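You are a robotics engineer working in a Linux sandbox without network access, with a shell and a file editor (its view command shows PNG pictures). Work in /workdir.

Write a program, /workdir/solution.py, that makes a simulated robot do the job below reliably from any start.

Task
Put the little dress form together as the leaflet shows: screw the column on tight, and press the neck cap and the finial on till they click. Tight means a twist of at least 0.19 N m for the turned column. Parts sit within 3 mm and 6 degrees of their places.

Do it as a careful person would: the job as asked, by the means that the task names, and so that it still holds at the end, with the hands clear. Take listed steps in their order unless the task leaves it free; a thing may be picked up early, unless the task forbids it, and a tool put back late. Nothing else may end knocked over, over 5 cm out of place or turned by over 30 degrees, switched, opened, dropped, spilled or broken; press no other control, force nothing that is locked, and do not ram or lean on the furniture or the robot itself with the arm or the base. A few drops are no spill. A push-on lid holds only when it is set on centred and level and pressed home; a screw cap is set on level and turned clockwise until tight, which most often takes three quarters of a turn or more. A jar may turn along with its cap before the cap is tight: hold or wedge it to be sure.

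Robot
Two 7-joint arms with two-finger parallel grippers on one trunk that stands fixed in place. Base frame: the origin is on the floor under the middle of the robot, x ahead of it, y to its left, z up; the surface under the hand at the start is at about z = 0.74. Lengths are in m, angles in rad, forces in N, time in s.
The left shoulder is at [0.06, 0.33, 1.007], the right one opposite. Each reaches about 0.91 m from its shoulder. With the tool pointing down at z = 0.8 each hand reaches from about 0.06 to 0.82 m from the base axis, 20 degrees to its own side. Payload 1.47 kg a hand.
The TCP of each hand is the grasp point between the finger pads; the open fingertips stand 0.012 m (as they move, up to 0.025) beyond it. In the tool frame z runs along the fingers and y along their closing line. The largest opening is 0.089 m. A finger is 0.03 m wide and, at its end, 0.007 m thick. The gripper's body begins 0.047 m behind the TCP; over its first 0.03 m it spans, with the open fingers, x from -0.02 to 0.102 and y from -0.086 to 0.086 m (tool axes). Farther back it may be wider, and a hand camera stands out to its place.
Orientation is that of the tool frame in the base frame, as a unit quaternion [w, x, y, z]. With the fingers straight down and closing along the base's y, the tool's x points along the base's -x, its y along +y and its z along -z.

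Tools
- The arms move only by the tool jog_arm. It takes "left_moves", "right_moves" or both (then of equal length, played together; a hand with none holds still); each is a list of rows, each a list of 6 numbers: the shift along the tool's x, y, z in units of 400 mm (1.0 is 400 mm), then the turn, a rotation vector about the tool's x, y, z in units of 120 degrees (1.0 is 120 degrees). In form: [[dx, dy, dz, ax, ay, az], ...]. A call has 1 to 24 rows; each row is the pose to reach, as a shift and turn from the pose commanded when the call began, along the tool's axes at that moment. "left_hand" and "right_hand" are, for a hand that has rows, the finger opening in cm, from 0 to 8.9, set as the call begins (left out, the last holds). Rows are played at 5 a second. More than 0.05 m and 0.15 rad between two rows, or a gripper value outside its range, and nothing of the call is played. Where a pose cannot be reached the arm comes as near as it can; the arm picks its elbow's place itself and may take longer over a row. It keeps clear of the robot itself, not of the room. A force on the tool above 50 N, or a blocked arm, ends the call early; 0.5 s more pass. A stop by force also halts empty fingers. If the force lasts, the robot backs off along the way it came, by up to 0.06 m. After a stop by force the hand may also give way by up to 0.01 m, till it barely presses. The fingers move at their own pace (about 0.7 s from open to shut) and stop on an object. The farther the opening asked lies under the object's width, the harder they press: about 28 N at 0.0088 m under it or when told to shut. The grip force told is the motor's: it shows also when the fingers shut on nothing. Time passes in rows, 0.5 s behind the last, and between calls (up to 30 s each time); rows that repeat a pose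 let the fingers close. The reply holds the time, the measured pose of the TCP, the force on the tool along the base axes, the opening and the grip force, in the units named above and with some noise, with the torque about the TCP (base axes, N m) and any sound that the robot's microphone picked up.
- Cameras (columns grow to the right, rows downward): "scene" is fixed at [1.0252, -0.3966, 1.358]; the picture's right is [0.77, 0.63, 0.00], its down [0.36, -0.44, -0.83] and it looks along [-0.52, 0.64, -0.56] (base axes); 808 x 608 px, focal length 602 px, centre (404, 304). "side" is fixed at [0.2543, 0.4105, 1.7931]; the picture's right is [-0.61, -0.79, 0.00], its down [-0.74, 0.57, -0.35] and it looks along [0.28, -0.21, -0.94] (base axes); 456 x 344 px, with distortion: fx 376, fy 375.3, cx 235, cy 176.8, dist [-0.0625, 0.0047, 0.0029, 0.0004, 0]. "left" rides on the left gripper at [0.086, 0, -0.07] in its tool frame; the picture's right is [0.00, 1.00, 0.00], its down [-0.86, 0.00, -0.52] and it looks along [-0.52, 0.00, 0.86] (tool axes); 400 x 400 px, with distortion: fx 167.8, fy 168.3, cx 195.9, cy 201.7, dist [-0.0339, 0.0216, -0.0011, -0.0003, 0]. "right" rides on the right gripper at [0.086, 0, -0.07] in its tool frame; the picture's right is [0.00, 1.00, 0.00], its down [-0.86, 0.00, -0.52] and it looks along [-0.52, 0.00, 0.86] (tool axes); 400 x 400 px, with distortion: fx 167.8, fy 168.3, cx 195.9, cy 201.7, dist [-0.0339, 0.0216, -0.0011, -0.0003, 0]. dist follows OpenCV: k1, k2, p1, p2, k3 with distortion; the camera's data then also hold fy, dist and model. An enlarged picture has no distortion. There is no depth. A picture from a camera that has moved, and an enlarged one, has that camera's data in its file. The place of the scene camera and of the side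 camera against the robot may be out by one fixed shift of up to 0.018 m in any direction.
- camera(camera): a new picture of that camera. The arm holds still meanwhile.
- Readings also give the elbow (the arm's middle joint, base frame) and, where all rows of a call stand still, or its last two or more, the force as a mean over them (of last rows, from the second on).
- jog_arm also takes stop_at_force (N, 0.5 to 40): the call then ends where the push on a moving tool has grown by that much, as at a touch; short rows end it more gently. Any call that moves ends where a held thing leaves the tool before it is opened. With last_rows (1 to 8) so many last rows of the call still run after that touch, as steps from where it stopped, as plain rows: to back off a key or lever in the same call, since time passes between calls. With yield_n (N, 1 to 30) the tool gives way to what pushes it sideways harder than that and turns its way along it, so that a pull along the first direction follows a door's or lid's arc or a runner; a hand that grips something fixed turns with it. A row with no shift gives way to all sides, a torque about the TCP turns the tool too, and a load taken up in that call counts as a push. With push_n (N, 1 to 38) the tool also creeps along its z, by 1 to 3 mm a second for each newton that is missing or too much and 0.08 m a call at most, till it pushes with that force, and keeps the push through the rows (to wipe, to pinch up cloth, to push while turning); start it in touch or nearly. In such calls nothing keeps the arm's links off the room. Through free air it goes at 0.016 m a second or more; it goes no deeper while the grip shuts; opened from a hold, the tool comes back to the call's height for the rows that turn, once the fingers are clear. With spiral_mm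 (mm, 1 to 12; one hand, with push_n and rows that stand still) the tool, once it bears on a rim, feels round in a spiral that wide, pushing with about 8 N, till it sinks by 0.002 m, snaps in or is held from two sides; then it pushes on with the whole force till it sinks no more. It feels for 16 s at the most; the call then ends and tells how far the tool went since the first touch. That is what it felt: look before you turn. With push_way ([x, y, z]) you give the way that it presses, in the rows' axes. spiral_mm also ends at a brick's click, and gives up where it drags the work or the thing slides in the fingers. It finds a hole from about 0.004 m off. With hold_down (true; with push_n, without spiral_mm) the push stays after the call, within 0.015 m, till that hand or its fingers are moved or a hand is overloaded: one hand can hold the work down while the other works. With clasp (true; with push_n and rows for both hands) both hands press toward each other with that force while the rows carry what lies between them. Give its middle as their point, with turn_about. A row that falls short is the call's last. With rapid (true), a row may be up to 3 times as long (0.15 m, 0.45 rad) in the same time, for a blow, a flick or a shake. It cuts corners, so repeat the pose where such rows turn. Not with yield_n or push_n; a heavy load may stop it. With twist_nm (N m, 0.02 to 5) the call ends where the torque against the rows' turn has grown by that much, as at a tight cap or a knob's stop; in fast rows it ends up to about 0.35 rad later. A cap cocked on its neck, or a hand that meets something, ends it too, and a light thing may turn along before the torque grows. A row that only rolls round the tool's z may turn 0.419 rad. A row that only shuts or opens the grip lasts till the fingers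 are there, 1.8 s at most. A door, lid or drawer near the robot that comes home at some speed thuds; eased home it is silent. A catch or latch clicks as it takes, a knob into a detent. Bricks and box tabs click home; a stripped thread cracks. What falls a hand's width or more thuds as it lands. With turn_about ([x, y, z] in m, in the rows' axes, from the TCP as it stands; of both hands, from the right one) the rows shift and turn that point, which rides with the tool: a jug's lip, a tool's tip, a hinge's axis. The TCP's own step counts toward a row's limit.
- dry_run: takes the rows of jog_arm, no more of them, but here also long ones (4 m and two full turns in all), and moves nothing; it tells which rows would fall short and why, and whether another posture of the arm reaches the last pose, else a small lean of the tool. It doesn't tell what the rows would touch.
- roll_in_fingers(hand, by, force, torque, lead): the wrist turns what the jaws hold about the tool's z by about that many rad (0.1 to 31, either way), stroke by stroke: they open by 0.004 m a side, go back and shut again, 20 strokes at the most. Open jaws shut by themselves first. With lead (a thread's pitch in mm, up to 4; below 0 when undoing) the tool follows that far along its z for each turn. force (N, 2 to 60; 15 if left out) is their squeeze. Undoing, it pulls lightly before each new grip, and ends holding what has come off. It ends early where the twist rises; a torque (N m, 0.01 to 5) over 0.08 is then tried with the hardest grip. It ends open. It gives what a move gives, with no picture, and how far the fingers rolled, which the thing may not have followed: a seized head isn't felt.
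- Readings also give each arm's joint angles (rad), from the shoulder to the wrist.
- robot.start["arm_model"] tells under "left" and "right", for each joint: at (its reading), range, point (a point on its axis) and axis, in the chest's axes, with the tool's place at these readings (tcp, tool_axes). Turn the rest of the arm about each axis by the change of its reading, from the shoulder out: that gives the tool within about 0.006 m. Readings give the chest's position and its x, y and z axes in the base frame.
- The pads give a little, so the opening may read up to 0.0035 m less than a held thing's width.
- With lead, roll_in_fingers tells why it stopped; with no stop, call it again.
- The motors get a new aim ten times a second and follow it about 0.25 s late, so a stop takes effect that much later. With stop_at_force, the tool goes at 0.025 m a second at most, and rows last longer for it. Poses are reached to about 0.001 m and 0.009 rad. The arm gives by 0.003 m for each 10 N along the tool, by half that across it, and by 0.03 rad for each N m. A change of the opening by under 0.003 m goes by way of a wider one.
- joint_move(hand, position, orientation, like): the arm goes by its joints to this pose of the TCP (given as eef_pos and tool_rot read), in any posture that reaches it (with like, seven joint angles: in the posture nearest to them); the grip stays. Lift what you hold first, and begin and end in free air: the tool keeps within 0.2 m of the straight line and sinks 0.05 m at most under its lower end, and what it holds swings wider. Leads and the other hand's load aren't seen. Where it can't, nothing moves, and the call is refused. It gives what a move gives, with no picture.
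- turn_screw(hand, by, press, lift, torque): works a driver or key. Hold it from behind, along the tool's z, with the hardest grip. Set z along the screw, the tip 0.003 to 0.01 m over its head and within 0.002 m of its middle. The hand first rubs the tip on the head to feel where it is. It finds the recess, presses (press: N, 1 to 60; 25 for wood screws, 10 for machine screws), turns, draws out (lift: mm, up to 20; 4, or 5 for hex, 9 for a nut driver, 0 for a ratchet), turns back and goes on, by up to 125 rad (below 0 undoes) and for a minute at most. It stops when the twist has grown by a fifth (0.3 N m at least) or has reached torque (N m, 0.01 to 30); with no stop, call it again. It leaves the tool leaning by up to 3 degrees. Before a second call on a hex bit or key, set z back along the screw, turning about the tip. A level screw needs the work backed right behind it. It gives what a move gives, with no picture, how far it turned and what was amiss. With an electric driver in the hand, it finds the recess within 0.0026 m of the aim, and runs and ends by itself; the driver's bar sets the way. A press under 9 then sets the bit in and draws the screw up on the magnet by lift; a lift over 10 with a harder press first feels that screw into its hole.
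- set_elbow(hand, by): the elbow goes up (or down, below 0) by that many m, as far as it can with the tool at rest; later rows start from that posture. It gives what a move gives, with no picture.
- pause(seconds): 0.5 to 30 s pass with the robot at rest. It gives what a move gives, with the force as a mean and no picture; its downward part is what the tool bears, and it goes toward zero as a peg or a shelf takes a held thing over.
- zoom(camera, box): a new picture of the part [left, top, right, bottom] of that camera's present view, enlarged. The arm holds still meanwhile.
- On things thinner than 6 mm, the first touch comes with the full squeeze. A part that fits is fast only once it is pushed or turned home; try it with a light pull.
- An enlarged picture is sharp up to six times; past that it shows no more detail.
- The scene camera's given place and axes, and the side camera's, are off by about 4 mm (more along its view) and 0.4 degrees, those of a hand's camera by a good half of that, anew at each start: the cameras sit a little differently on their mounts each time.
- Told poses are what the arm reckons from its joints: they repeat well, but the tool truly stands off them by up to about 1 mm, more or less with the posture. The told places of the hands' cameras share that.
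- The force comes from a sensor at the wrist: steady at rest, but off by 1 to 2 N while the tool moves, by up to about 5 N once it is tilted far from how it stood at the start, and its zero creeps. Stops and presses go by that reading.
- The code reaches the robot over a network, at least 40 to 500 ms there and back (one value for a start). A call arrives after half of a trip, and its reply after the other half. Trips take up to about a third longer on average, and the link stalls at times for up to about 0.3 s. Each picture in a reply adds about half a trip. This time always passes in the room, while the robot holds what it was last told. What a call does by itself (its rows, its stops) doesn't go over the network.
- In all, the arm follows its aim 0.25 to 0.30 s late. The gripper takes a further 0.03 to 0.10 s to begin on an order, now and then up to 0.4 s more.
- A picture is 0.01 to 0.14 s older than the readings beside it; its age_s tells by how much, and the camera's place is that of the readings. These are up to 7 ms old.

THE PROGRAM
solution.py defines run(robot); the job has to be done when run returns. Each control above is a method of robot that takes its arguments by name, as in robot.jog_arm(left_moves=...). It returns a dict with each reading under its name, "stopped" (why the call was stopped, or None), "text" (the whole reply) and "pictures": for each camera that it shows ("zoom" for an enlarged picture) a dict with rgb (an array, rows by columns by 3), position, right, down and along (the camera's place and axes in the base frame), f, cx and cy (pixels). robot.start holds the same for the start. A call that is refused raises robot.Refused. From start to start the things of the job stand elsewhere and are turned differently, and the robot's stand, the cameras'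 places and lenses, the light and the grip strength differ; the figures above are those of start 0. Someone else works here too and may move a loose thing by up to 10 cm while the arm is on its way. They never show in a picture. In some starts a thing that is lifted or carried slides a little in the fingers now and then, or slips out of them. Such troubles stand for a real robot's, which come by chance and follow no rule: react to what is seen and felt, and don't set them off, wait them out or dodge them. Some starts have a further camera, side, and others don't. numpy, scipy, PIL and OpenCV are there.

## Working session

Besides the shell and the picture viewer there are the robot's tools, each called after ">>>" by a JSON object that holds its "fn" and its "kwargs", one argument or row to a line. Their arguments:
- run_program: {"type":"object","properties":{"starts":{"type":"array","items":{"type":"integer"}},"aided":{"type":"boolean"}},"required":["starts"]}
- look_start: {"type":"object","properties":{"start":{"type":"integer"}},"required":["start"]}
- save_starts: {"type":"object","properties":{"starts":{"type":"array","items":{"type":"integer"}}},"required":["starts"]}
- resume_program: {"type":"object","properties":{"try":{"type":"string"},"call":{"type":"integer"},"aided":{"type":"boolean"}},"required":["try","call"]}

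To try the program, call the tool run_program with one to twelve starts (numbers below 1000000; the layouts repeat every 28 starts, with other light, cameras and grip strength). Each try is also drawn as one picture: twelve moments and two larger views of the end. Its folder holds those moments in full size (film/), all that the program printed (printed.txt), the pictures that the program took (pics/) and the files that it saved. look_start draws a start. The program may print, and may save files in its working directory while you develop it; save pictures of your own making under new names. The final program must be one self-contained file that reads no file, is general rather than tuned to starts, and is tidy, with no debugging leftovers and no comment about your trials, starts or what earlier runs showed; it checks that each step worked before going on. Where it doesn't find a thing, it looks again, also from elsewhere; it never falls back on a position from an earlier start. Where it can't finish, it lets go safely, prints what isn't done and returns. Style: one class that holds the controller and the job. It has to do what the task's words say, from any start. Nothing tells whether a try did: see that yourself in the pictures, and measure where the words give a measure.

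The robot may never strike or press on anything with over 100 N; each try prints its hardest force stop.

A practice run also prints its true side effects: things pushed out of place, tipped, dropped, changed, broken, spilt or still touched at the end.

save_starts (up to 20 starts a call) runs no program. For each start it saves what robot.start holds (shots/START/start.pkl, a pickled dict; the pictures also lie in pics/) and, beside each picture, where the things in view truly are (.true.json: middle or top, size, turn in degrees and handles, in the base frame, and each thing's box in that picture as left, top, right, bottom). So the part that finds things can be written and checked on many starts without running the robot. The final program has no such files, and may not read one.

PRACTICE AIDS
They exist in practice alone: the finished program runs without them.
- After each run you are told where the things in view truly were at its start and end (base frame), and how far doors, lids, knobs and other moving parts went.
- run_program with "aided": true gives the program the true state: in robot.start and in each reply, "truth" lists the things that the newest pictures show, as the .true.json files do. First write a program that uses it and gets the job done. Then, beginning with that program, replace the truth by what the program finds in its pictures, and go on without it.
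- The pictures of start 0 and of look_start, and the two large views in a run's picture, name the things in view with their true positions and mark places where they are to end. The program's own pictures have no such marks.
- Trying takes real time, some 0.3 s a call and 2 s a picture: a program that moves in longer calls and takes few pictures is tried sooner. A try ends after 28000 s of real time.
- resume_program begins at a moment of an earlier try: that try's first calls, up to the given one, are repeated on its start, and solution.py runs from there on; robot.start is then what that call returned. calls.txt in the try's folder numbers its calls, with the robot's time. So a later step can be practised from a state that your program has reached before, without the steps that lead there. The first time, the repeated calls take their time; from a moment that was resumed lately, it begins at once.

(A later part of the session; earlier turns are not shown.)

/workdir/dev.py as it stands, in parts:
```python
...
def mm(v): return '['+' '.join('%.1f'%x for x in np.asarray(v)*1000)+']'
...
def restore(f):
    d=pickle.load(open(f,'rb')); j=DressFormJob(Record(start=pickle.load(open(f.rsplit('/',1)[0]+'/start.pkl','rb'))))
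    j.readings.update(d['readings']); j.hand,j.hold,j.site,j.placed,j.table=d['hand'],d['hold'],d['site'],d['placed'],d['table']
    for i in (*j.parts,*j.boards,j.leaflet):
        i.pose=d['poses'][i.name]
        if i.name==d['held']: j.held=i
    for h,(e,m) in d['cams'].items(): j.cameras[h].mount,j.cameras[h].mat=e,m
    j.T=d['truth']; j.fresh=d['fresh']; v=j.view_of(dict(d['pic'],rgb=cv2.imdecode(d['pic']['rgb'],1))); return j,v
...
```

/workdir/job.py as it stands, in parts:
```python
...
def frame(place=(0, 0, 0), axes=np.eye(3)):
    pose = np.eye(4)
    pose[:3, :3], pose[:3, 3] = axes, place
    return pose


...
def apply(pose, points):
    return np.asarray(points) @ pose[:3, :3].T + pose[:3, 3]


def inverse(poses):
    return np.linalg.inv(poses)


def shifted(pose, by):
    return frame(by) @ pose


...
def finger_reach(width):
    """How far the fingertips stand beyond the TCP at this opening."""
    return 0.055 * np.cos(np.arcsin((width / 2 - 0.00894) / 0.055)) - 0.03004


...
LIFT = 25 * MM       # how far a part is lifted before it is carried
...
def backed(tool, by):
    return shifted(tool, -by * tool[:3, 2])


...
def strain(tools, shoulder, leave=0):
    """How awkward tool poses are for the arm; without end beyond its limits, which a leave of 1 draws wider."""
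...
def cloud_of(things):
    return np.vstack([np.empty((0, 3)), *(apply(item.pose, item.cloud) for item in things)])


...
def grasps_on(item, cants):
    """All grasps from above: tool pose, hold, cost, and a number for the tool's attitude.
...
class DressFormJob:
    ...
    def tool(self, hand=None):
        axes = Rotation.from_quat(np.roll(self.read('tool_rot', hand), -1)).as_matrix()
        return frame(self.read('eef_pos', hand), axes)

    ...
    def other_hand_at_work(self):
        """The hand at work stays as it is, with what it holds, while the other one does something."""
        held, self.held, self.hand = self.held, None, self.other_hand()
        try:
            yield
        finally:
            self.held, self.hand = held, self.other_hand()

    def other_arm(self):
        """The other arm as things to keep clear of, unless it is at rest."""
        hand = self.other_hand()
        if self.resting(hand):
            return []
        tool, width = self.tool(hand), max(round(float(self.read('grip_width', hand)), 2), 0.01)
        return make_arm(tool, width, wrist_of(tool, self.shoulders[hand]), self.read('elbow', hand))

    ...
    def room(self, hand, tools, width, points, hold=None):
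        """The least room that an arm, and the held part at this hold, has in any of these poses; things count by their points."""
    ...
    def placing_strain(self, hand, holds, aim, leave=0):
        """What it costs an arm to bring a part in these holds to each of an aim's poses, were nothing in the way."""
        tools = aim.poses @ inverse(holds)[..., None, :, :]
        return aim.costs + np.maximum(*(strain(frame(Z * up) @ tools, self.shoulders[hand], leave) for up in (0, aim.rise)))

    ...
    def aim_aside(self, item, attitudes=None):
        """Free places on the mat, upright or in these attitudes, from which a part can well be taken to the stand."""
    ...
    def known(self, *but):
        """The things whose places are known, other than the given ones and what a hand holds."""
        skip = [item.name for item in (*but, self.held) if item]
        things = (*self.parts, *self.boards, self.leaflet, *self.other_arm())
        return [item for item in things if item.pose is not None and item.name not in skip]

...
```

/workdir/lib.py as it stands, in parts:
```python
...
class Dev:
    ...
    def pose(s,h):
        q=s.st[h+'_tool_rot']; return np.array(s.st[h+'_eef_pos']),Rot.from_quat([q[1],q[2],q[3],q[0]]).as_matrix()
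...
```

```bash
cd /workdir && cut -c1-250 runs/021_start0/log.txt | grep -v "roll [13]\.[0-9]0\|roll -3" | awk '/holder/{f=1} f' | head -70; echo ======; cut -c1-200 runs/021_start34/log.txt | sed -n 1,75p
```

```text
159 t238   holder cross foot right c6.6 tilt45 camz-0.71 tip [-41.8 0.0 15.3] cpu1
165 t250   foot True d [-0.5 -0.8 0.1] e[-0.0 -0.0 -1.5] t0.2/0 y0.5 sc0.90
165 t250   guide turcol True d [0.2 0.1 0.7] e[0.2 0.0 -0.1] t0.0/0 sc0.75
165 t250   holder cross foot right c6.4 tilt45 camz-0.71 tip [-41.8 -0.0 15.3] cpu1
175 t268   sector [-0.8  1.1  0.2]
178 t272   foot True d [0.2 1.3 0.1] e[0.2 1.2 -1.4] t0.2/0 y0.2 sc0.94
178 t272   guide turcol True d [-0.3 -0.3 0.4] e[0.2 1.0 0.3] t0.0/0 sc0.63
181 t276   guide turcol True d [0.1 -0.0 -1.2] e[0.3 1.0 -0.9] t0.1/0 sc0.69
190 t290   roll 0.90 {'twist_nm': 0.08} z821.5 xy [640.1 124.8] T -0.01 F [-0.2 -0.5 -0.1] w26.8 oF [ 0.8 -0.6 -0.1]
192 t293   roll -1.90 {} z822.4 xy [639.8 124.8] T -0.01 F [-0.1  0.2 -0.2] w36.7 oF [ 0.3 -1.4 -0.5]
195 t300   roll 0.10 {'twist_nm': 0.08} z821.6 xy [640.0 125.0] T 0.01 F [-0.8 -0.7  0.2] w26.8 oF [ 0.8 -0.5 -0.4]
197 t303   roll -1.90 {} z821.8 xy [640.1 125.0] T 0.0 F [ 0.1 -0.1  0. ] w36.4 oF [ 0.4 -1.2 -0.2]
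200 t310   roll 0.10 {'twist_nm': 0.08} z821.5 xy [640.2 125.0] T 0.01 F [-0.4 -0.5  0. ] w26.8 oF [ 0.5 -0.5 -0.1]
202 t313   roll -1.90 {} z821.8 xy [640.1 125.5] T 0.0 F [ 0.1  0.1 -0.1] w36.4 oF [ 0.  -1.1  0. ]
205 t320   roll 0.10 {'twist_nm': 0.08} z821.4 xy [640.2 124.9] T 0.02 F [-0.5 -0.6 -0.1] w26.8 oF [ 0.9 -0.9 -0.4]
207 t323   roll -1.90 {} z821.9 xy [639.8 126.0] T 0.0 F [ 0.   0.3 -0.4] w36.4 oF [ 0.3 -1.3  0. ]
210 t331   roll 0.10 {'twist_nm': 0.08} z821.0 xy [639.8 125.0] T 0.02 F [-0.2 -0.3  0.1] w26.4 oF [ 0.4 -0.8 -0.1]
212 t334   roll -1.90 {} z821.3 xy [639.8 124.7] T -0.01 F [-0.2  0.  -0.1] w36.4 oF [-0.2 -1.3 -0.1]
215 t342   roll 0.10 {'twist_nm': 0.08} z821.0 xy [639.9 125.3] T 0.02 F [-0.8 -0.5 -0.1] w26.8 oF [ 0.9 -0.9 -0.2]
217 t344   roll -1.90 {} z822.4 xy [640.6 125.9] T -0.01 F [-0.2  0.2 -0.2] w36.7 oF [ 0.2 -1.2 -0.4]
220 t352   roll 0.10 {'twist_nm': 0.08} z821.2 xy [640.1 125.2] T 0.01 F [-0.5 -0.7 -0.2] w26.8 oF [ 0.7 -0.7 -0.6]
222 t354   roll -1.90 {} z821.7 xy [640.5 125.6] T 0.0 F [ 0.   0.3 -0.3] w36.4 oF [ 0.3 -1.  -0.7]
225 t362   roll 0.10 {'twist_nm': 0.08} z821.4 xy [640.2 125.3] T 0.01 F [-0.8 -0.4  0.2] w26.8 oF [ 0.8 -0.3 -0.2]
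227 t365   roll -1.90 {} z821.2 xy [640.1 125.9] T -0.01 F [-0.1  0.1 -0.2] w36.7 oF [ 0.4 -1.  -0.5]
230 t372   roll 0.10 {'twist_nm': 0.08} z820.9 xy [640.6 124.8] T 0.02 F [-0.9 -0.7 -0.3] w26.8 oF [ 1.5 -0.2 -0.3]
232 t375   roll -1.91 {} z821.3 xy [640.0 125.6] T -0.01 F [-0.2  0.2 -0.2] w36.4 oF [ 0.  -1.1 -0.2]
235 t382   roll 0.10 {'twist_nm': 0.08} z821.3 xy [639.9 124.6] T 0.02 F [ 0.  -0.2  0. ] w26.4 oF [ 0.  -1.1 -0.1]
237 t385   roll -1.90 {} z821.9 xy [640.4 125.3] T -0.01 F [-0.1  0.  -0.1] w36.4 oF [ 0.3 -0.4  0.1]
240 t393   roll 0.10 {'twist_nm': 0.08} z821.3 xy [639.7 124.8] T 0.01 F [-0.3 -1.2 -0.3] w26.8 oF [ 0.2  0.4 -0.3]
242 t396   roll -1.91 {} z821.5 xy [640.7 125.9] T -0.01 F [ 0.   0.  -0.4] w36.4 oF [ 0.6 -1.1 -0.3]
245 t403   roll 0.10 {'twist_nm': 0.08} z821.1 xy [640.6 124.6] T 0.02 F [-1.4 -1.2 -0.2] w26.8 oF [ 1.3 -0.3 -0.1]
247 t406   roll -1.90 {} z821.4 xy [640.5 125.0] T -0.01 F [-0.1 -0.1 -0.2] w36.4 oF [ 0.  -1.   0.2]
250 t414   roll 0.10 {'twist_nm': 0.08} z821.0 xy [640.1 124.8] T 0.01 F [-0.3 -0.5 -0.3] w26.8 oF [ 1.  -0.5 -0.3]
252 t417   roll -1.90 {} z821.7 xy [640.3 125.8] T 0.0 F [ 0.1  0.1 -0.3] w36.7 oF [ 0.5 -1.  -0.3]
254 t423   ! jog_arm left {'twist_nm': 0.08} stopped in row 20 (left hand): the torque grew by the amount asked; the commanded pose is now the measured one F [ 0.  -0.2 -0.1]
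255 t424   roll 0.04 {} z822.1 xy [639.5 124.9] T 0.06 F [ 0.1 -0.6 -0.4] w26.8 oF [ 0.4 -0.6 -0.1]
256 t425   roll 0.04 {} z822.1 xy [639.4 124.8] T 0.09 F [-0.1 -0.4 -0.2] w26.8 oF [ 0.5 -0.7 -0.1]
257 t426   roll 0.04 {} z822.1 xy [639.4 124.8] T 0.12 F [ 0.  -0.3 -0.5] w26.8 oF [ 0.4 -0.9  0.2]
258 t427   roll 0.04 {} z822.1 xy [639.4 124.7] T 0.12 F [-0.1 -0.2 -0.3] w26.8 oF [ 0.6 -1.1  0.2]
259 t428   roll 0.04 {} z822.1 xy [639.4 124.6] T 0.16 F [-0.1 -0.3 -0.3] w26.8 oF [ 0.4 -0.8  0. ]
260 t429   roll 0.04 {} z822.1 xy [639.4 124.6] T 0.17 F [-0.1 -0.3 -0.3] w26.8 oF [ 0.4 -0.9  0.1]
261 t430   roll 0.04 {} z822.1 xy [639.3 124.5] T 0.18 F [-0.2 -0.2 -0.3] w26.8 oF [ 0.3 -0.9  0.1]
262 t431   roll 0.04 {} z822.1 xy [639.3 124.5] T 0.21 F [-0.3 -0.5 -0.3] w26.8 oF [ 0.8 -0.9  0.3]
263 t432   roll 0.04 {} z822.1 xy [639.5 124.5] T 0.23 F [-1.4 -1.2 -0.1] w26.8 oF [ 1.3 -0.2  0.3]
264 t433   roll 0.04 {} z822.3 xy [639.5 124.5] T 0.21 F [-0.5 -0.5 -0.4] w26.4 oF [ 1.5 -0.5  0. ]
266 t436   roll -1.87 {} z822.3 xy [640.2 125.6] T -0.01 F [ 0.3 -0.1 -0.3] w36.0 oF [ 0.1 -1.2 -0.2]
268 t438   roll 0.04 {} z822.5 xy [639.7 125.1] T 0.15 F [ 0.1 -0.2 -0.3] w26.4 oF [ 0.1 -1.  -0.2]
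269 t439   roll 0.04 {} z822.5 xy [639.6 124.9] T 0.25 F [ 0.  -0.5 -0.2] w26.4 oF [ 0.1 -1.  -0.4]
271 t442   roll 0.92 {} z822.1 xy [639.9 125.2] T -0.01 F [ 0.  -0.1 -0.4] w40.4 oF [ 0.5 -1.7  0.1]
276 t451 plan stepol left seat c0.7 tilt0 roll-2 tip [0.0 0.0 61.0] cpu1
277 t454   ! jog_arm right {} right hand out of reach, approached as far as the arm can: row 3 (row 3: the arm would meet the other arm; short by 0.018 m and 0.0 rad) F [ 0.2 -1.8  0.3]
277 t454 Setback: the right hand did not get there: out of reach.
277 t454 SETBACK the right hand did not get there: out of reach ['park', 'travel', 'sweep', 'play']
279 t456   ! jog_arm right {'stop_at_force': 12} right hand out of reach, approached as far as the arm can: row 1 (row 1: the arm would meet the other arm; short by 0.004 m and 0.0 rad) F [ 0.7 -1.5 -0.8]
280 t457 plan stepol left seat c0.7 tilt0 roll-2 tip [0.0 0.0 61.0] cpu1
281 t459   ! jog_arm right {} right hand out of reach, approached as far as the arm can: row 1 (row 1: the arm would meet the other arm; short by 0.033 m and 0.0 rad) F [ 0.6 -1.3 -0.7]
281 t459 Setback: the right hand did not get there: out of reach.
281 t459 SETBACK the right hand did not get there: out of reach ['park', 'travel', 'sweep', 'play']
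283 t461   ! jog_arm right {'stop_at_force': 12} right hand out of reach, approached as far as the arm can: row 1 (row 1: the arm would meet the other arm; short by 0.004 m and 0.0 rad) F [ 0.4 -1.4 -1. ]
284 t462 plan stepol left seat c0.7 tilt0 roll-2 tip [0.0 0.0 61.0] cpu1
285 t464   ! jog_arm right {} right hand out of reach, approached as far as the arm can: row 1 (row 1: the arm would meet the other arm; short by 0.033 m and 0.0 rad) F [ 0.2 -1.6 -0.7]
285 t464 Setback: the right hand did not get there: out of reach.
285 t464 SETBACK the right hand did not get there: out of reach ['park', 'travel', 'sweep', 'play']
287 t466   ! jog_arm right {'stop_at_force': 12} right hand out of reach, approached as far as the arm can: row 1 (row 1: the arm would meet the other arm; short by 0.004 m and 0.0 rad) F [ 0.3 -1.5 -0.4]
288 t468 plan stepol left seat c0.7 tilt0 roll-2 tip [0.0 0.0 61.0] cpu1
289 t469   ! jog_arm right {} right hand out of reach, approached as far as the arm can: row 1 (row 1: the arm would meet the other arm; short by 0.033 m and 0.0 rad) F [ 0.6 -1.4 -0.3]
289 t469 Setback: the right hand did not get there: out of reach.
289 t469 SETBACK the right hand did not get there: out of reach ['park', 'travel', 'sweep', 'play']
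291 t471   ! jog_arm right {'stop_at_force': 12} right hand out of reach, approached as far as the arm can: row 1 (row 1: the arm would meet the other arm; short by 0.004 m and 0.0 rad) F [ 0.3 -1.4 -0.3]
292 t473 plan stepol left seat c0.7 tilt0 roll-2 tip [0.0 0.0 61.0] cpu1
======
1 t2   elbow left [0.03 0.42 1.29] [0.01 0.39 1.29] ideal [-0.01  0.37  1.29]
3 t5   elbow left [-0.04  0.43  1.27] [-0.05  0.38  1.28] ideal [-0.06  0.36  1.28]
6 t9   elbow left [-0.06  0.39  1.27] [-0.06  0.39  1.27] ideal [-0.07  0.34  1.28]
38 t52 table [ 0.412 -0.796  1.196  0.552] cam ['[85.3 -1.0 -69.1]', '[85.0 -0.9 -72.2]']
38 t52    stufoo e[2.5 -0.4 0.1] t0.0/0 y0.1
38 t52    crofoo e[1.6 0.2 0.5] t0.0/0 y0.0
38 t52    braros e[-0.8 -0.3 0.3] t0.0/0
38 t52    turcol e[-0.6 -0.3 0.1] t0.0/0
38 t52    stepol e[-0.5 -0.5 -1.7] t0.1/0
38 t52    brasle e[1.9 0.7 -0.0] t0.0/0
38 t52    lintor e[1.6 0.4 0.7] t0.3/0 y-0.5
38 t52    neccap e[1.0 0.1 0.4] t0.0/0
38 t52    brafin e[1.3 0.3 0.2] t0.0/0
38 t52    stapar e[-0.6 -1.6 -1.7] t0.0/0 y0.6
38 t52    torboa e[0.6 -0.2 -1.2] t0.0/0 y0.1
38 t52    leaflet e[0.0 0.0 -0.5] t0.0/0 y0.0
38 t52 site [ 0.504 -0.052] 45 ['cross foot']
38 t52 plan crofoo left mat c2.8 tilt0 roll-134 tip [30.0 -0.0 6.0] cpu4
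42 t78   recognise crofoo e[0.2 -0.5 0.1] t0.0/0 y0.1 ['0.85/0', '0.83/0', '0.82/180']
42 t78 plan crofoo left mat c2.8 tilt0 roll-134 tip [30.0 -0.0 6.0] cpu1
45 t83   confirm True e[0.5 -0.3 -0.2] t0.1/0 y0.1 sc0.95
53 t95   hold w18.0 f28 d [0.3 -0.1 0.4] r0.0 e[0.2 -0.2 -1.5] t0.2/0 y0.3 sc0.87
59 t108   hold w18.0 f28 d [0.0 -0.0 -0.6] r0.4 e[-0.7 0.1 -0.9] t0.6/0 y-0.1 sc0.90
65 t119 site [ 0.536 -0.052] 45 []
65 t119 plan stufoo right seat c1.4 tilt0 roll75 tip [-30.0 0.0 6.0] cpu3
71 t134   recognise stufoo e[0.9 -0.1 -0.3] t0.0/0 y-0.1 ['0.86/0', '0.83/0']
71 t134 plan stufoo right seat c1.2 tilt0 roll74 tip [-30.0 -0.0 6.0] cpu0
74 t138   confirm True e[0.7 0.3 -0.7] t0.1/0 y0.0 sc0.84
84 t153   hold w18.0 f27 d [0.0 0.1 0.1] r0.3 e[0.4 1.0 -0.8] t0.3/0 y-0.3 sc0.80
86 t157   ! jog_arm right {} stopped in row 6 (right hand): the held thing left the tool; the commanded pose is now the measured one F [ 0.1  0.1 -0.1]
86 t157 Setback: the studded foot slipped out of the fingers.
86 t157 SETBACK the studded foot slipped out of the fingers ['sweep', 'play', 'jog', 'send']
89 t162 search studded foot
92 t167   found e[0.1 -0.1 -0.1] t90.0/90 y-0.6
92 t167 site [ 0.536 -0.052] 45 []
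92 t167 plan stufoo right air c4.5 tilt0 roll54 tip [-32.0 -4.0 13.0] cpu1
95 t175   recognise stufoo e[0.5 1.4 0.3] t90.1/90 y-0.7 ['0.83/90', '0.82/90']
95 t175 plan stufoo right air c4.5 tilt0 roll54 tip [-32.0 -4.0 13.0] cpu0
98 t180   confirm True e[0.2 0.8 0.2] t90.0/90 y-0.6 sc0.72
108 t194   hold w20.1 f28 d [-0.7 -0.1 0.5] r0.1 e[-0.6 -0.3 -0.6] t89.5/90 y-0.5 sc0.79
111 t201   hold w20.1 f28 d [-0.3 0.0 0.2] r0.1 e[-0.8 -0.1 0.0] t44.8/45 y0.1 sc0.83
111 t201 Setback: the left hand cannot take the studded foot over.
111 t201 SETBACK the left hand cannot take the studded foot over ['advance', 'start_stand', 'carry', 'hand_over']
117 t222 site [ 0.536 -0.052] 45 []
117 t222 plan stufoo NONE
117 t222 plan stufoo NONE
117 t222 plan stufoo NONE
117 t222 plan stufoo NONE
117 t222 plan stufoo NONE
117 t222 search studded foot
120 t227   found e[0.1 1.2 -0.1] t90.0/90 y0.2
120 t227 Setback: there is no way to take the studded foot.
120 t227 SETBACK there is no way to take the studded foot ['start_stand', 'carry', 'approach', 'plan_or_clear']
123 t234 site [ 0.536 -0.052] 45 []
123 t234 plan stufoo right air c4.2 tilt0 roll-24 tip [32.0 -4.0 13.0] cpu0
126 t238   recognise stufoo e[-0.4 0.3 -0.7] t90.0/90 y0.1 ['0.81/90', '0.80/90', '0.79/0']
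126 t238 plan stufoo right air c4.2 tilt0 roll-24 tip [32.0 -4.0 13.0] cpu0
129 t242   confirm True e[-0.5 0.5 -0.6] t90.0/90 y0.3 sc0.75
139 t257   hold w20.1 f28 d [-0.1 0.2 -0.4] r0.2 e[-0.9 -0.2 -0.4] t90.1/90 y-0.1 sc0.76
142 t262   hold w20.1 f28 d [0.1 -0.0 -0.1] r0.0 e[-0.8 0.5 -0.3] t45.0/45 y0.0 sc0.72
142 t262 Setback: the left hand cannot take the studded foot over.
142 t262 SETBACK the left hand cannot take the studded foot over ['advance', 'start_stand', 'carry', 'hand_over']
148 t284 site [ 0.536 -0.052] 45 []
148 t284 plan stufoo NONE
148 t284 plan stufoo NONE
148 t284 plan stufoo NONE
148 t284 plan stufoo NONE
148 t284 plan stufoo NONE
148 t284 search studded foot
151 t289   found e[-0.1 0.6 -0.1] t90.0/90 y0.4
151 t289 Setback: there is no way to take the studded foot.
151 t289 SETBACK there is no way to take the studded foot ['start_stand', 'carry', 'approach', 'plan_or_clear']
154 t296 site [ 0.536 -0.052] 45 []
154 t296 plan stufoo right air c4.2 tilt0 roll-25 tip [32.0 -4.0 13.0] cpu0
157 t300   recognise stufoo e[-0.5 0.2 -0.7] t90.0/90 y0.2 ['0.82/90', '0.78/90']
```

View /workdir/runs/021_start0/film.png

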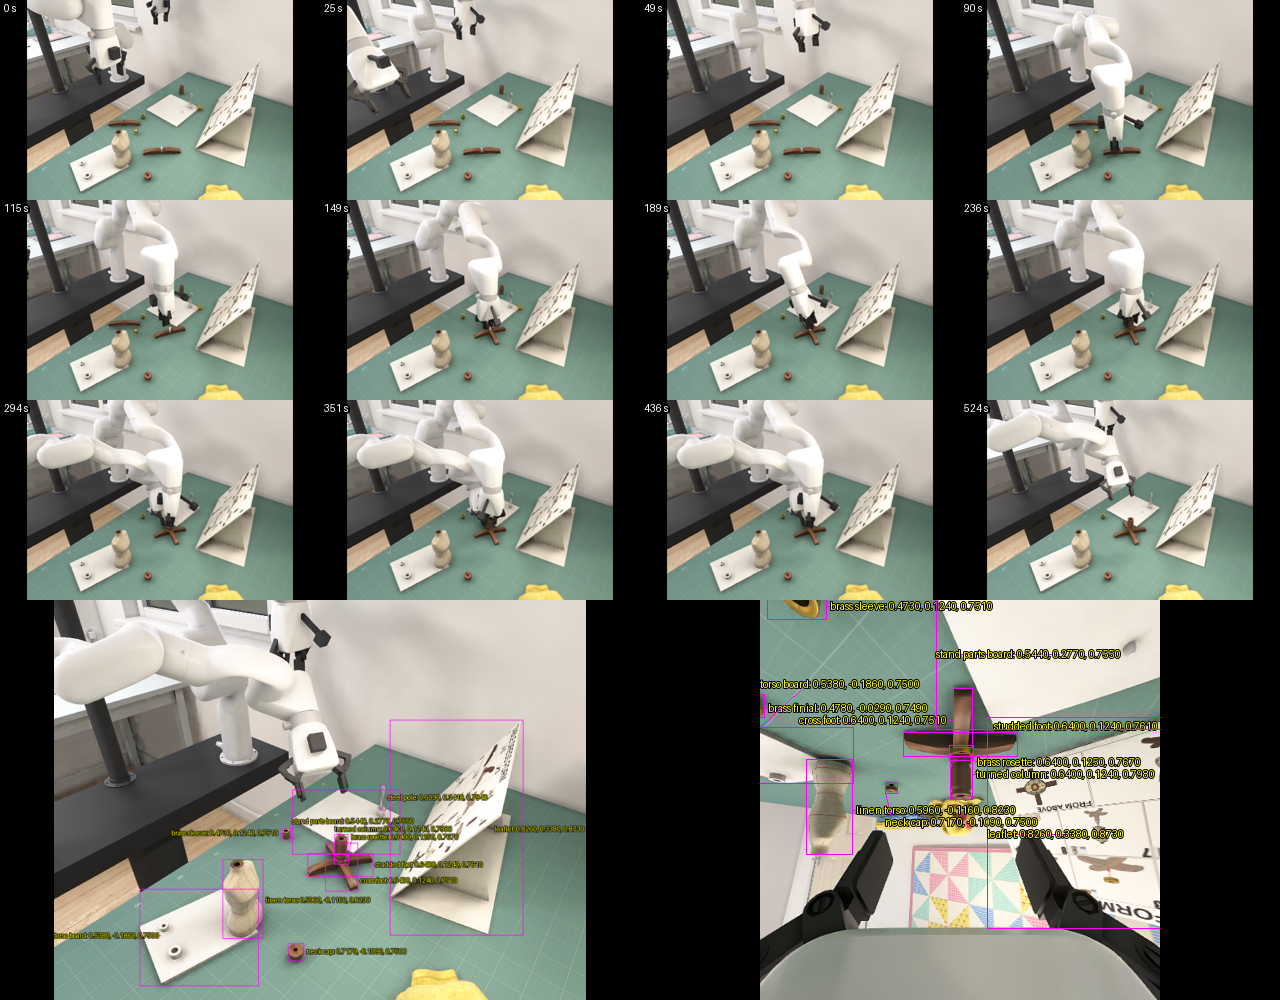

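```bash
cd /workdir && export OMP_NUM_THREADS=1 OPENBLAS_NUM_THREADS=1; ls runs/021_start34/*.pkl | sed -n 15,30p; cat > tmp/h1.py <<'E'
from dev import *
j,v=restore('runs/021_start34/s111_check_hold.pkl')
foot=j.held; print(j.hand,foot.pose.round(3),j.tool().round(3))
onward=j.aim_aside(foot)
print(onward.poses[::12,:3,3],onward.costs[::12])
with j.other_hand_at_work():
    tools,holds,costs,att=grasps_on(foot,(0,))
    s=strain(tools,j.shoulders[j.hand]); s2=strain(frame(Z*0.05)@tools,j.shoulders[j.hand]); on=j.placing_strain(j.hand,holds,onward).min(1)
    ok=np.flatnonzero(np.isfinite(s+s2+on)); print(len(tools),np.isfinite(s).sum(),len(ok))
    around=cloud_of(j.known(foot)); arm=cloud_of(j.other_arm()); rest=cloud_of([t for t in j.known(foot) if t.name not in('hand','forearm')])
    for k in ok[np.argsort((costs+s+on)[ok])][::6][:25]:
        way=[backed(tools[k],b) for b in(0,0.02,0.04)]
        print(k,'%.1f %.1f %.1f'%(costs[k],s[k],on[k]),mm(apply(inverse(holds[k]),Z*finger_reach(0.018))),tools[k,:3,2].round(2),tools[k,:3,0].round(2),'arm%.0f'%(1000*j.room(j.hand,way,0.032,arm)),'lift%.0f'%(1000*j.room(j.hand,[shifted(tools[k],Z*LIFT)],0.018,arm)),'rest%.0f'%(1000*j.room(j.hand,way,0.032,rest)))
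E
PYTHONPATH=. python tmp/h1.py
```

```text
runs/021_start34/s098_approach.pkl
runs/021_start34/s108_check_hold.pkl
runs/021_start34/s111_check_hold.pkl
runs/021_start34/s120_search.pkl
runs/021_start34/s126_approach.pkl
runs/021_start34/s129_approach.pkl
runs/021_start34/s139_check_hold.pkl
runs/021_start34/s142_check_hold.pkl
runs/021_start34/s151_search.pkl
runs/021_start34/s157_approach.pkl
runs/021_start34/s160_approach.pkl
runs/021_start34/s170_check_hold.pkl
runs/021_start34/s173_check_hold.pkl
runs/021_start34/s182_search.pkl
runs/021_start34/s188_approach.pkl
runs/021_start34/s191_approach.pklTraceback (most recent call last):
  File "/workdir/tmp/h1.py", line 1, in <module>
    from dev import *
  File "/workdir/dev.py", line 3, in <module>
    from job import *
  File "/workdir/job.py", line 14, in <module>
    import cv2
ModuleNotFoundError: No module named 'cv2'
```

```bash
cd /workdir && echo $PYTHONPATH; export OMP_NUM_THREADS=1 OPENBLAS_NUM_THREADS=1; PYTHONPATH=.:$PYTHONPATH python tmp/h1.py
```

```text
right [[-0.94   0.24  -0.243  0.551]
 [-0.342 -0.667  0.662  0.1  ]
 [-0.003  0.705  0.709  0.898]
 [ 0.     0.     0.     1.   ]] [[ 0.939  0.244 -0.244  0.584]
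 [ 0.345 -0.662  0.666  0.105]
 [ 0.001 -0.709 -0.705  0.923]
 [ 0.     0.     0.     1.   ]]
[[ 0.584 -0.604  0.74 ]
 [ 0.664 -0.6    0.74 ]
 [ 0.54  -0.672  0.74 ]
 [ 0.796 -0.276  0.74 ]] [2.0790858  2.43114097 2.72245323 2.90246371]
8010 4831 0
```

```bash
cd /workdir && ls runs/021_start0 | head -20; sed -n 274,280p runs/021_start0/calls.txt | cut -c1-400; cat exp2.py | head -40; cat plan0.py
```

```text
calls.txt
film
film.png
log.txt
pics
printed.txt
s011_calibrate.pkl
s017_overview.pkl
s024_overview.pkl
s032_calibrate.pkl
s038_overview.pkl
s044_overview.pkl
s048_approach.pkl
s052_approach.pkl
s062_check_hold.pkl
s065_check_hold.pkl
s071_check_seated.pkl
s075_approach.pkl
s078_approach.pkl
s087_check_hold.pkl
274 448.5 s jog_arm
275 449.5 s jog_arm
276 451.1 s jog_arm
277 453.8 s jog_arm
278 454.9 s jog_arm
279 455.7 s jog_arm
280 457.3 s pause
from dev import *
def dry(j,poses):
    rows=[np.r_[s[:3,3]/0.4,turn_of(s)/(120*DEG)].tolist() for s in inverse(j.tool())@np.array(poses)]
    return j.robot.dry_run(**{j.hand+'_moves':rows})
def run(robot):
    j=resumed(robot,'/workdir/runs/019_start11/s153_line_up.pkl'); col=j.held
    col.pose=j.tool()@j.hold; print('tool',j.tool()[:3,3],j.stance()[5]); j.held=None; j.set_fingers(0.0365); print('open',j.tool()[:3,3])
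    t0=j.tool(); j.move(shifted(t0,Z*0.15)); j.placed=4
    j.hand='right'; foot=j.parts[1]
    tools,holds,costs,att=grasps_on(foot,(0,))
    out=np.array([np.cos(-60*DEG),np.sin(-60*DEG),0])
    tips=(tools@np.r_[Z*finger_reach(0.018),1])[:,:3]-j.site[:3,3]
    head=j.headroom('right',tools,make_hand(0.018).points)
    for tilt,up in ((60,1),(45,0),(52.5,1)):
        ok=(abs(np.degrees(np.arcsin(-tools[:,:3,2]@out))-tilt)<2)&((tools[:,:3,0]@out<0)==up)&(tips@out>0.052)&(head>0.005)
        k=np.flatnonzero(ok)[np.argmin(costs[ok])]; g=tools[k]; print('== tilt',tilt,up,'tip',mm(tips[k]))
        try:
            j.hand='left'; j.move(shifted(t0,Z*0.2+Y*0.15),0.04); j.hand='right'
            j.travel(backed(g,0.04),0.032); j.close_on(foot,g); print('w',j.opening(),j.read('wrist_force'))
        except Setback as e: print('SB',e); continue
        arm=j.arm(); j.hand='left'; j.move(shifted(t0,Z*0.2),0.04)
        r=dry(j,[shifted(t0,Z*z) for z in np.linspace(0.18,0,10)]); print(r['text'][:500], list(r))
        try: j.move(t0)
        except Setback as e: print('SB',e)
        print('at',mm(j.tool()[:3,3]-t0[:3,3]))
        for sg in (1,-1):
            angles=sg*np.arange(1,15)*0.2
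            rows=[[0,0,0,0,0,a/(120*DEG)] for a in angles]
            print(sg,robot.dry_run(left_moves=rows)['text'][:420])
            print([round(1000*distance_to(make_hand(0.0365),[spun(j.tool(),a)],cloud_of(arm))) for a in angles])
        j.call('camera',camera='scene')
        j.move(shifted(t0,Z*0.2),0.04); j.hand='right'; j.let_go(foot)
import sys,pickle,json,time,glob
sys.path.insert(0,'/workdir')
from job import *
def truth_pose(it,t):
    R=turn(Z*np.radians(t['yaw']))
    c=np.array(t['centre'])
    if t.get('tilt',0)>10:
        R=R@turn(Y*np.radians(t['tilt'])) if 'torso' not in it.name else R@turn(X*np.radians(t['tilt']))
    return frame(c-R@it.centre,R) if hasattr(it,'ways') else frame([c[0],c[1],TABLE],R)
def layout(n):
    T={}
    for f in glob.glob(f'/workdir/shots/{n}/pics/*.true.json'):
        d=json.load(open(f)); d=d if isinstance(d,list) else d.get('things',d)
        for t in d: T[t['name']]=t
    return T
def desc(j,g):
    if g is None: return 'NONE'
    t=np.degrees(np.arccos(min(1,-g.tool[2,2]))); r=np.degrees(wrap(yaw_of(g.tool)-heading(g.tool[:3,3]-j.shoulders[g.hand])))
    tip=apply(inverse(g.hold),Z*finger_reach(g.w))*1000
    return f"{g.hand[0]} c{g.cost:.1f} t{t:.0f} r{r:.0f} tip{tip[0]:.0f},{tip[2]:.0f}"
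if __name__=='__main__':
  for n in map(int,sys.argv[1:]):
    j=DressFormJob(Record(start=pickle.load(open(f'/workdir/shots/{n}/start.pkl','rb')))); T=layout(n); j.resting=lambda h:True
    for it in (*j.parts,*j.boards): it.pose=truth_pose(it,T[it.name])
    if 'leaflet' in T: j.leaflet.pose=truth_pose(j.leaflet,T['leaflet'])
    near=min(0.46,min(middle_of(p)[0] for p in j.parts)-0.06); near=max(v for v in (0.35,0.41,0.46) if v<=near+0.011)
    j.table=np.array([[near,-0.65],[1.1,0.56]]); t0=time.time()
    way=j.choose_site(); print(n,'near',near,'site',j.site[:2,3].round(3),round(np.degrees(heading(j.site[:3,0]))),'keep' if length(j.site[:2,3]-j.parts[0].pose[:2,3])<0.002 else '','aside',[p.name for p in way],'%.1fs'%(time.time()-t0))
    out=[]
    def aside(p):
        a=j.aim_aside(p); g=j.grasp(p,a)
        if g: g.w=p.width; p.pose=j.placing(g.hand,p,g.hold,a)[1]; j.hand=g.hand
        out.append(f"[aside {p.name.split()[1]} {desc(j,g)} -> {p.pose[:2,3].round(2)}]")
    for p in way: aside(p)
    for p in j.parts:
        t0=time.time(); a=j.aim_at_seat(p); g=j.grasp(p,a)
        if g is None: aside(p); a=j.aim_at_seat(p); g=j.grasp(p,a)
        if g: g.w=p.width; j.hand=g.hand
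        p.pose=j.placing(g.hand,p,g.hold,a)[1] if g else a.poses[0]
        j.placed+=1
        if p.joint=='thread':
            p.pose=shifted(p.pose,Z*0.004); h=j.steadying_grasp()
            if h: h.w=0.018; out.append('HOLD '+desc(j,h)+' cz%.1f'%h.tool[2,0])
            else: out.append('HOLD NONE '+str([o.name for o in j.neighbours(p) if j.steadying_grasp(without=[o])]))
        out.append(f"{p.name.split()[1][:4]} {'c%.1f'%g.cost if g else 'NONE'} {time.time()-t0:.0f}s")
    print('   '+' | '.join(out))
```

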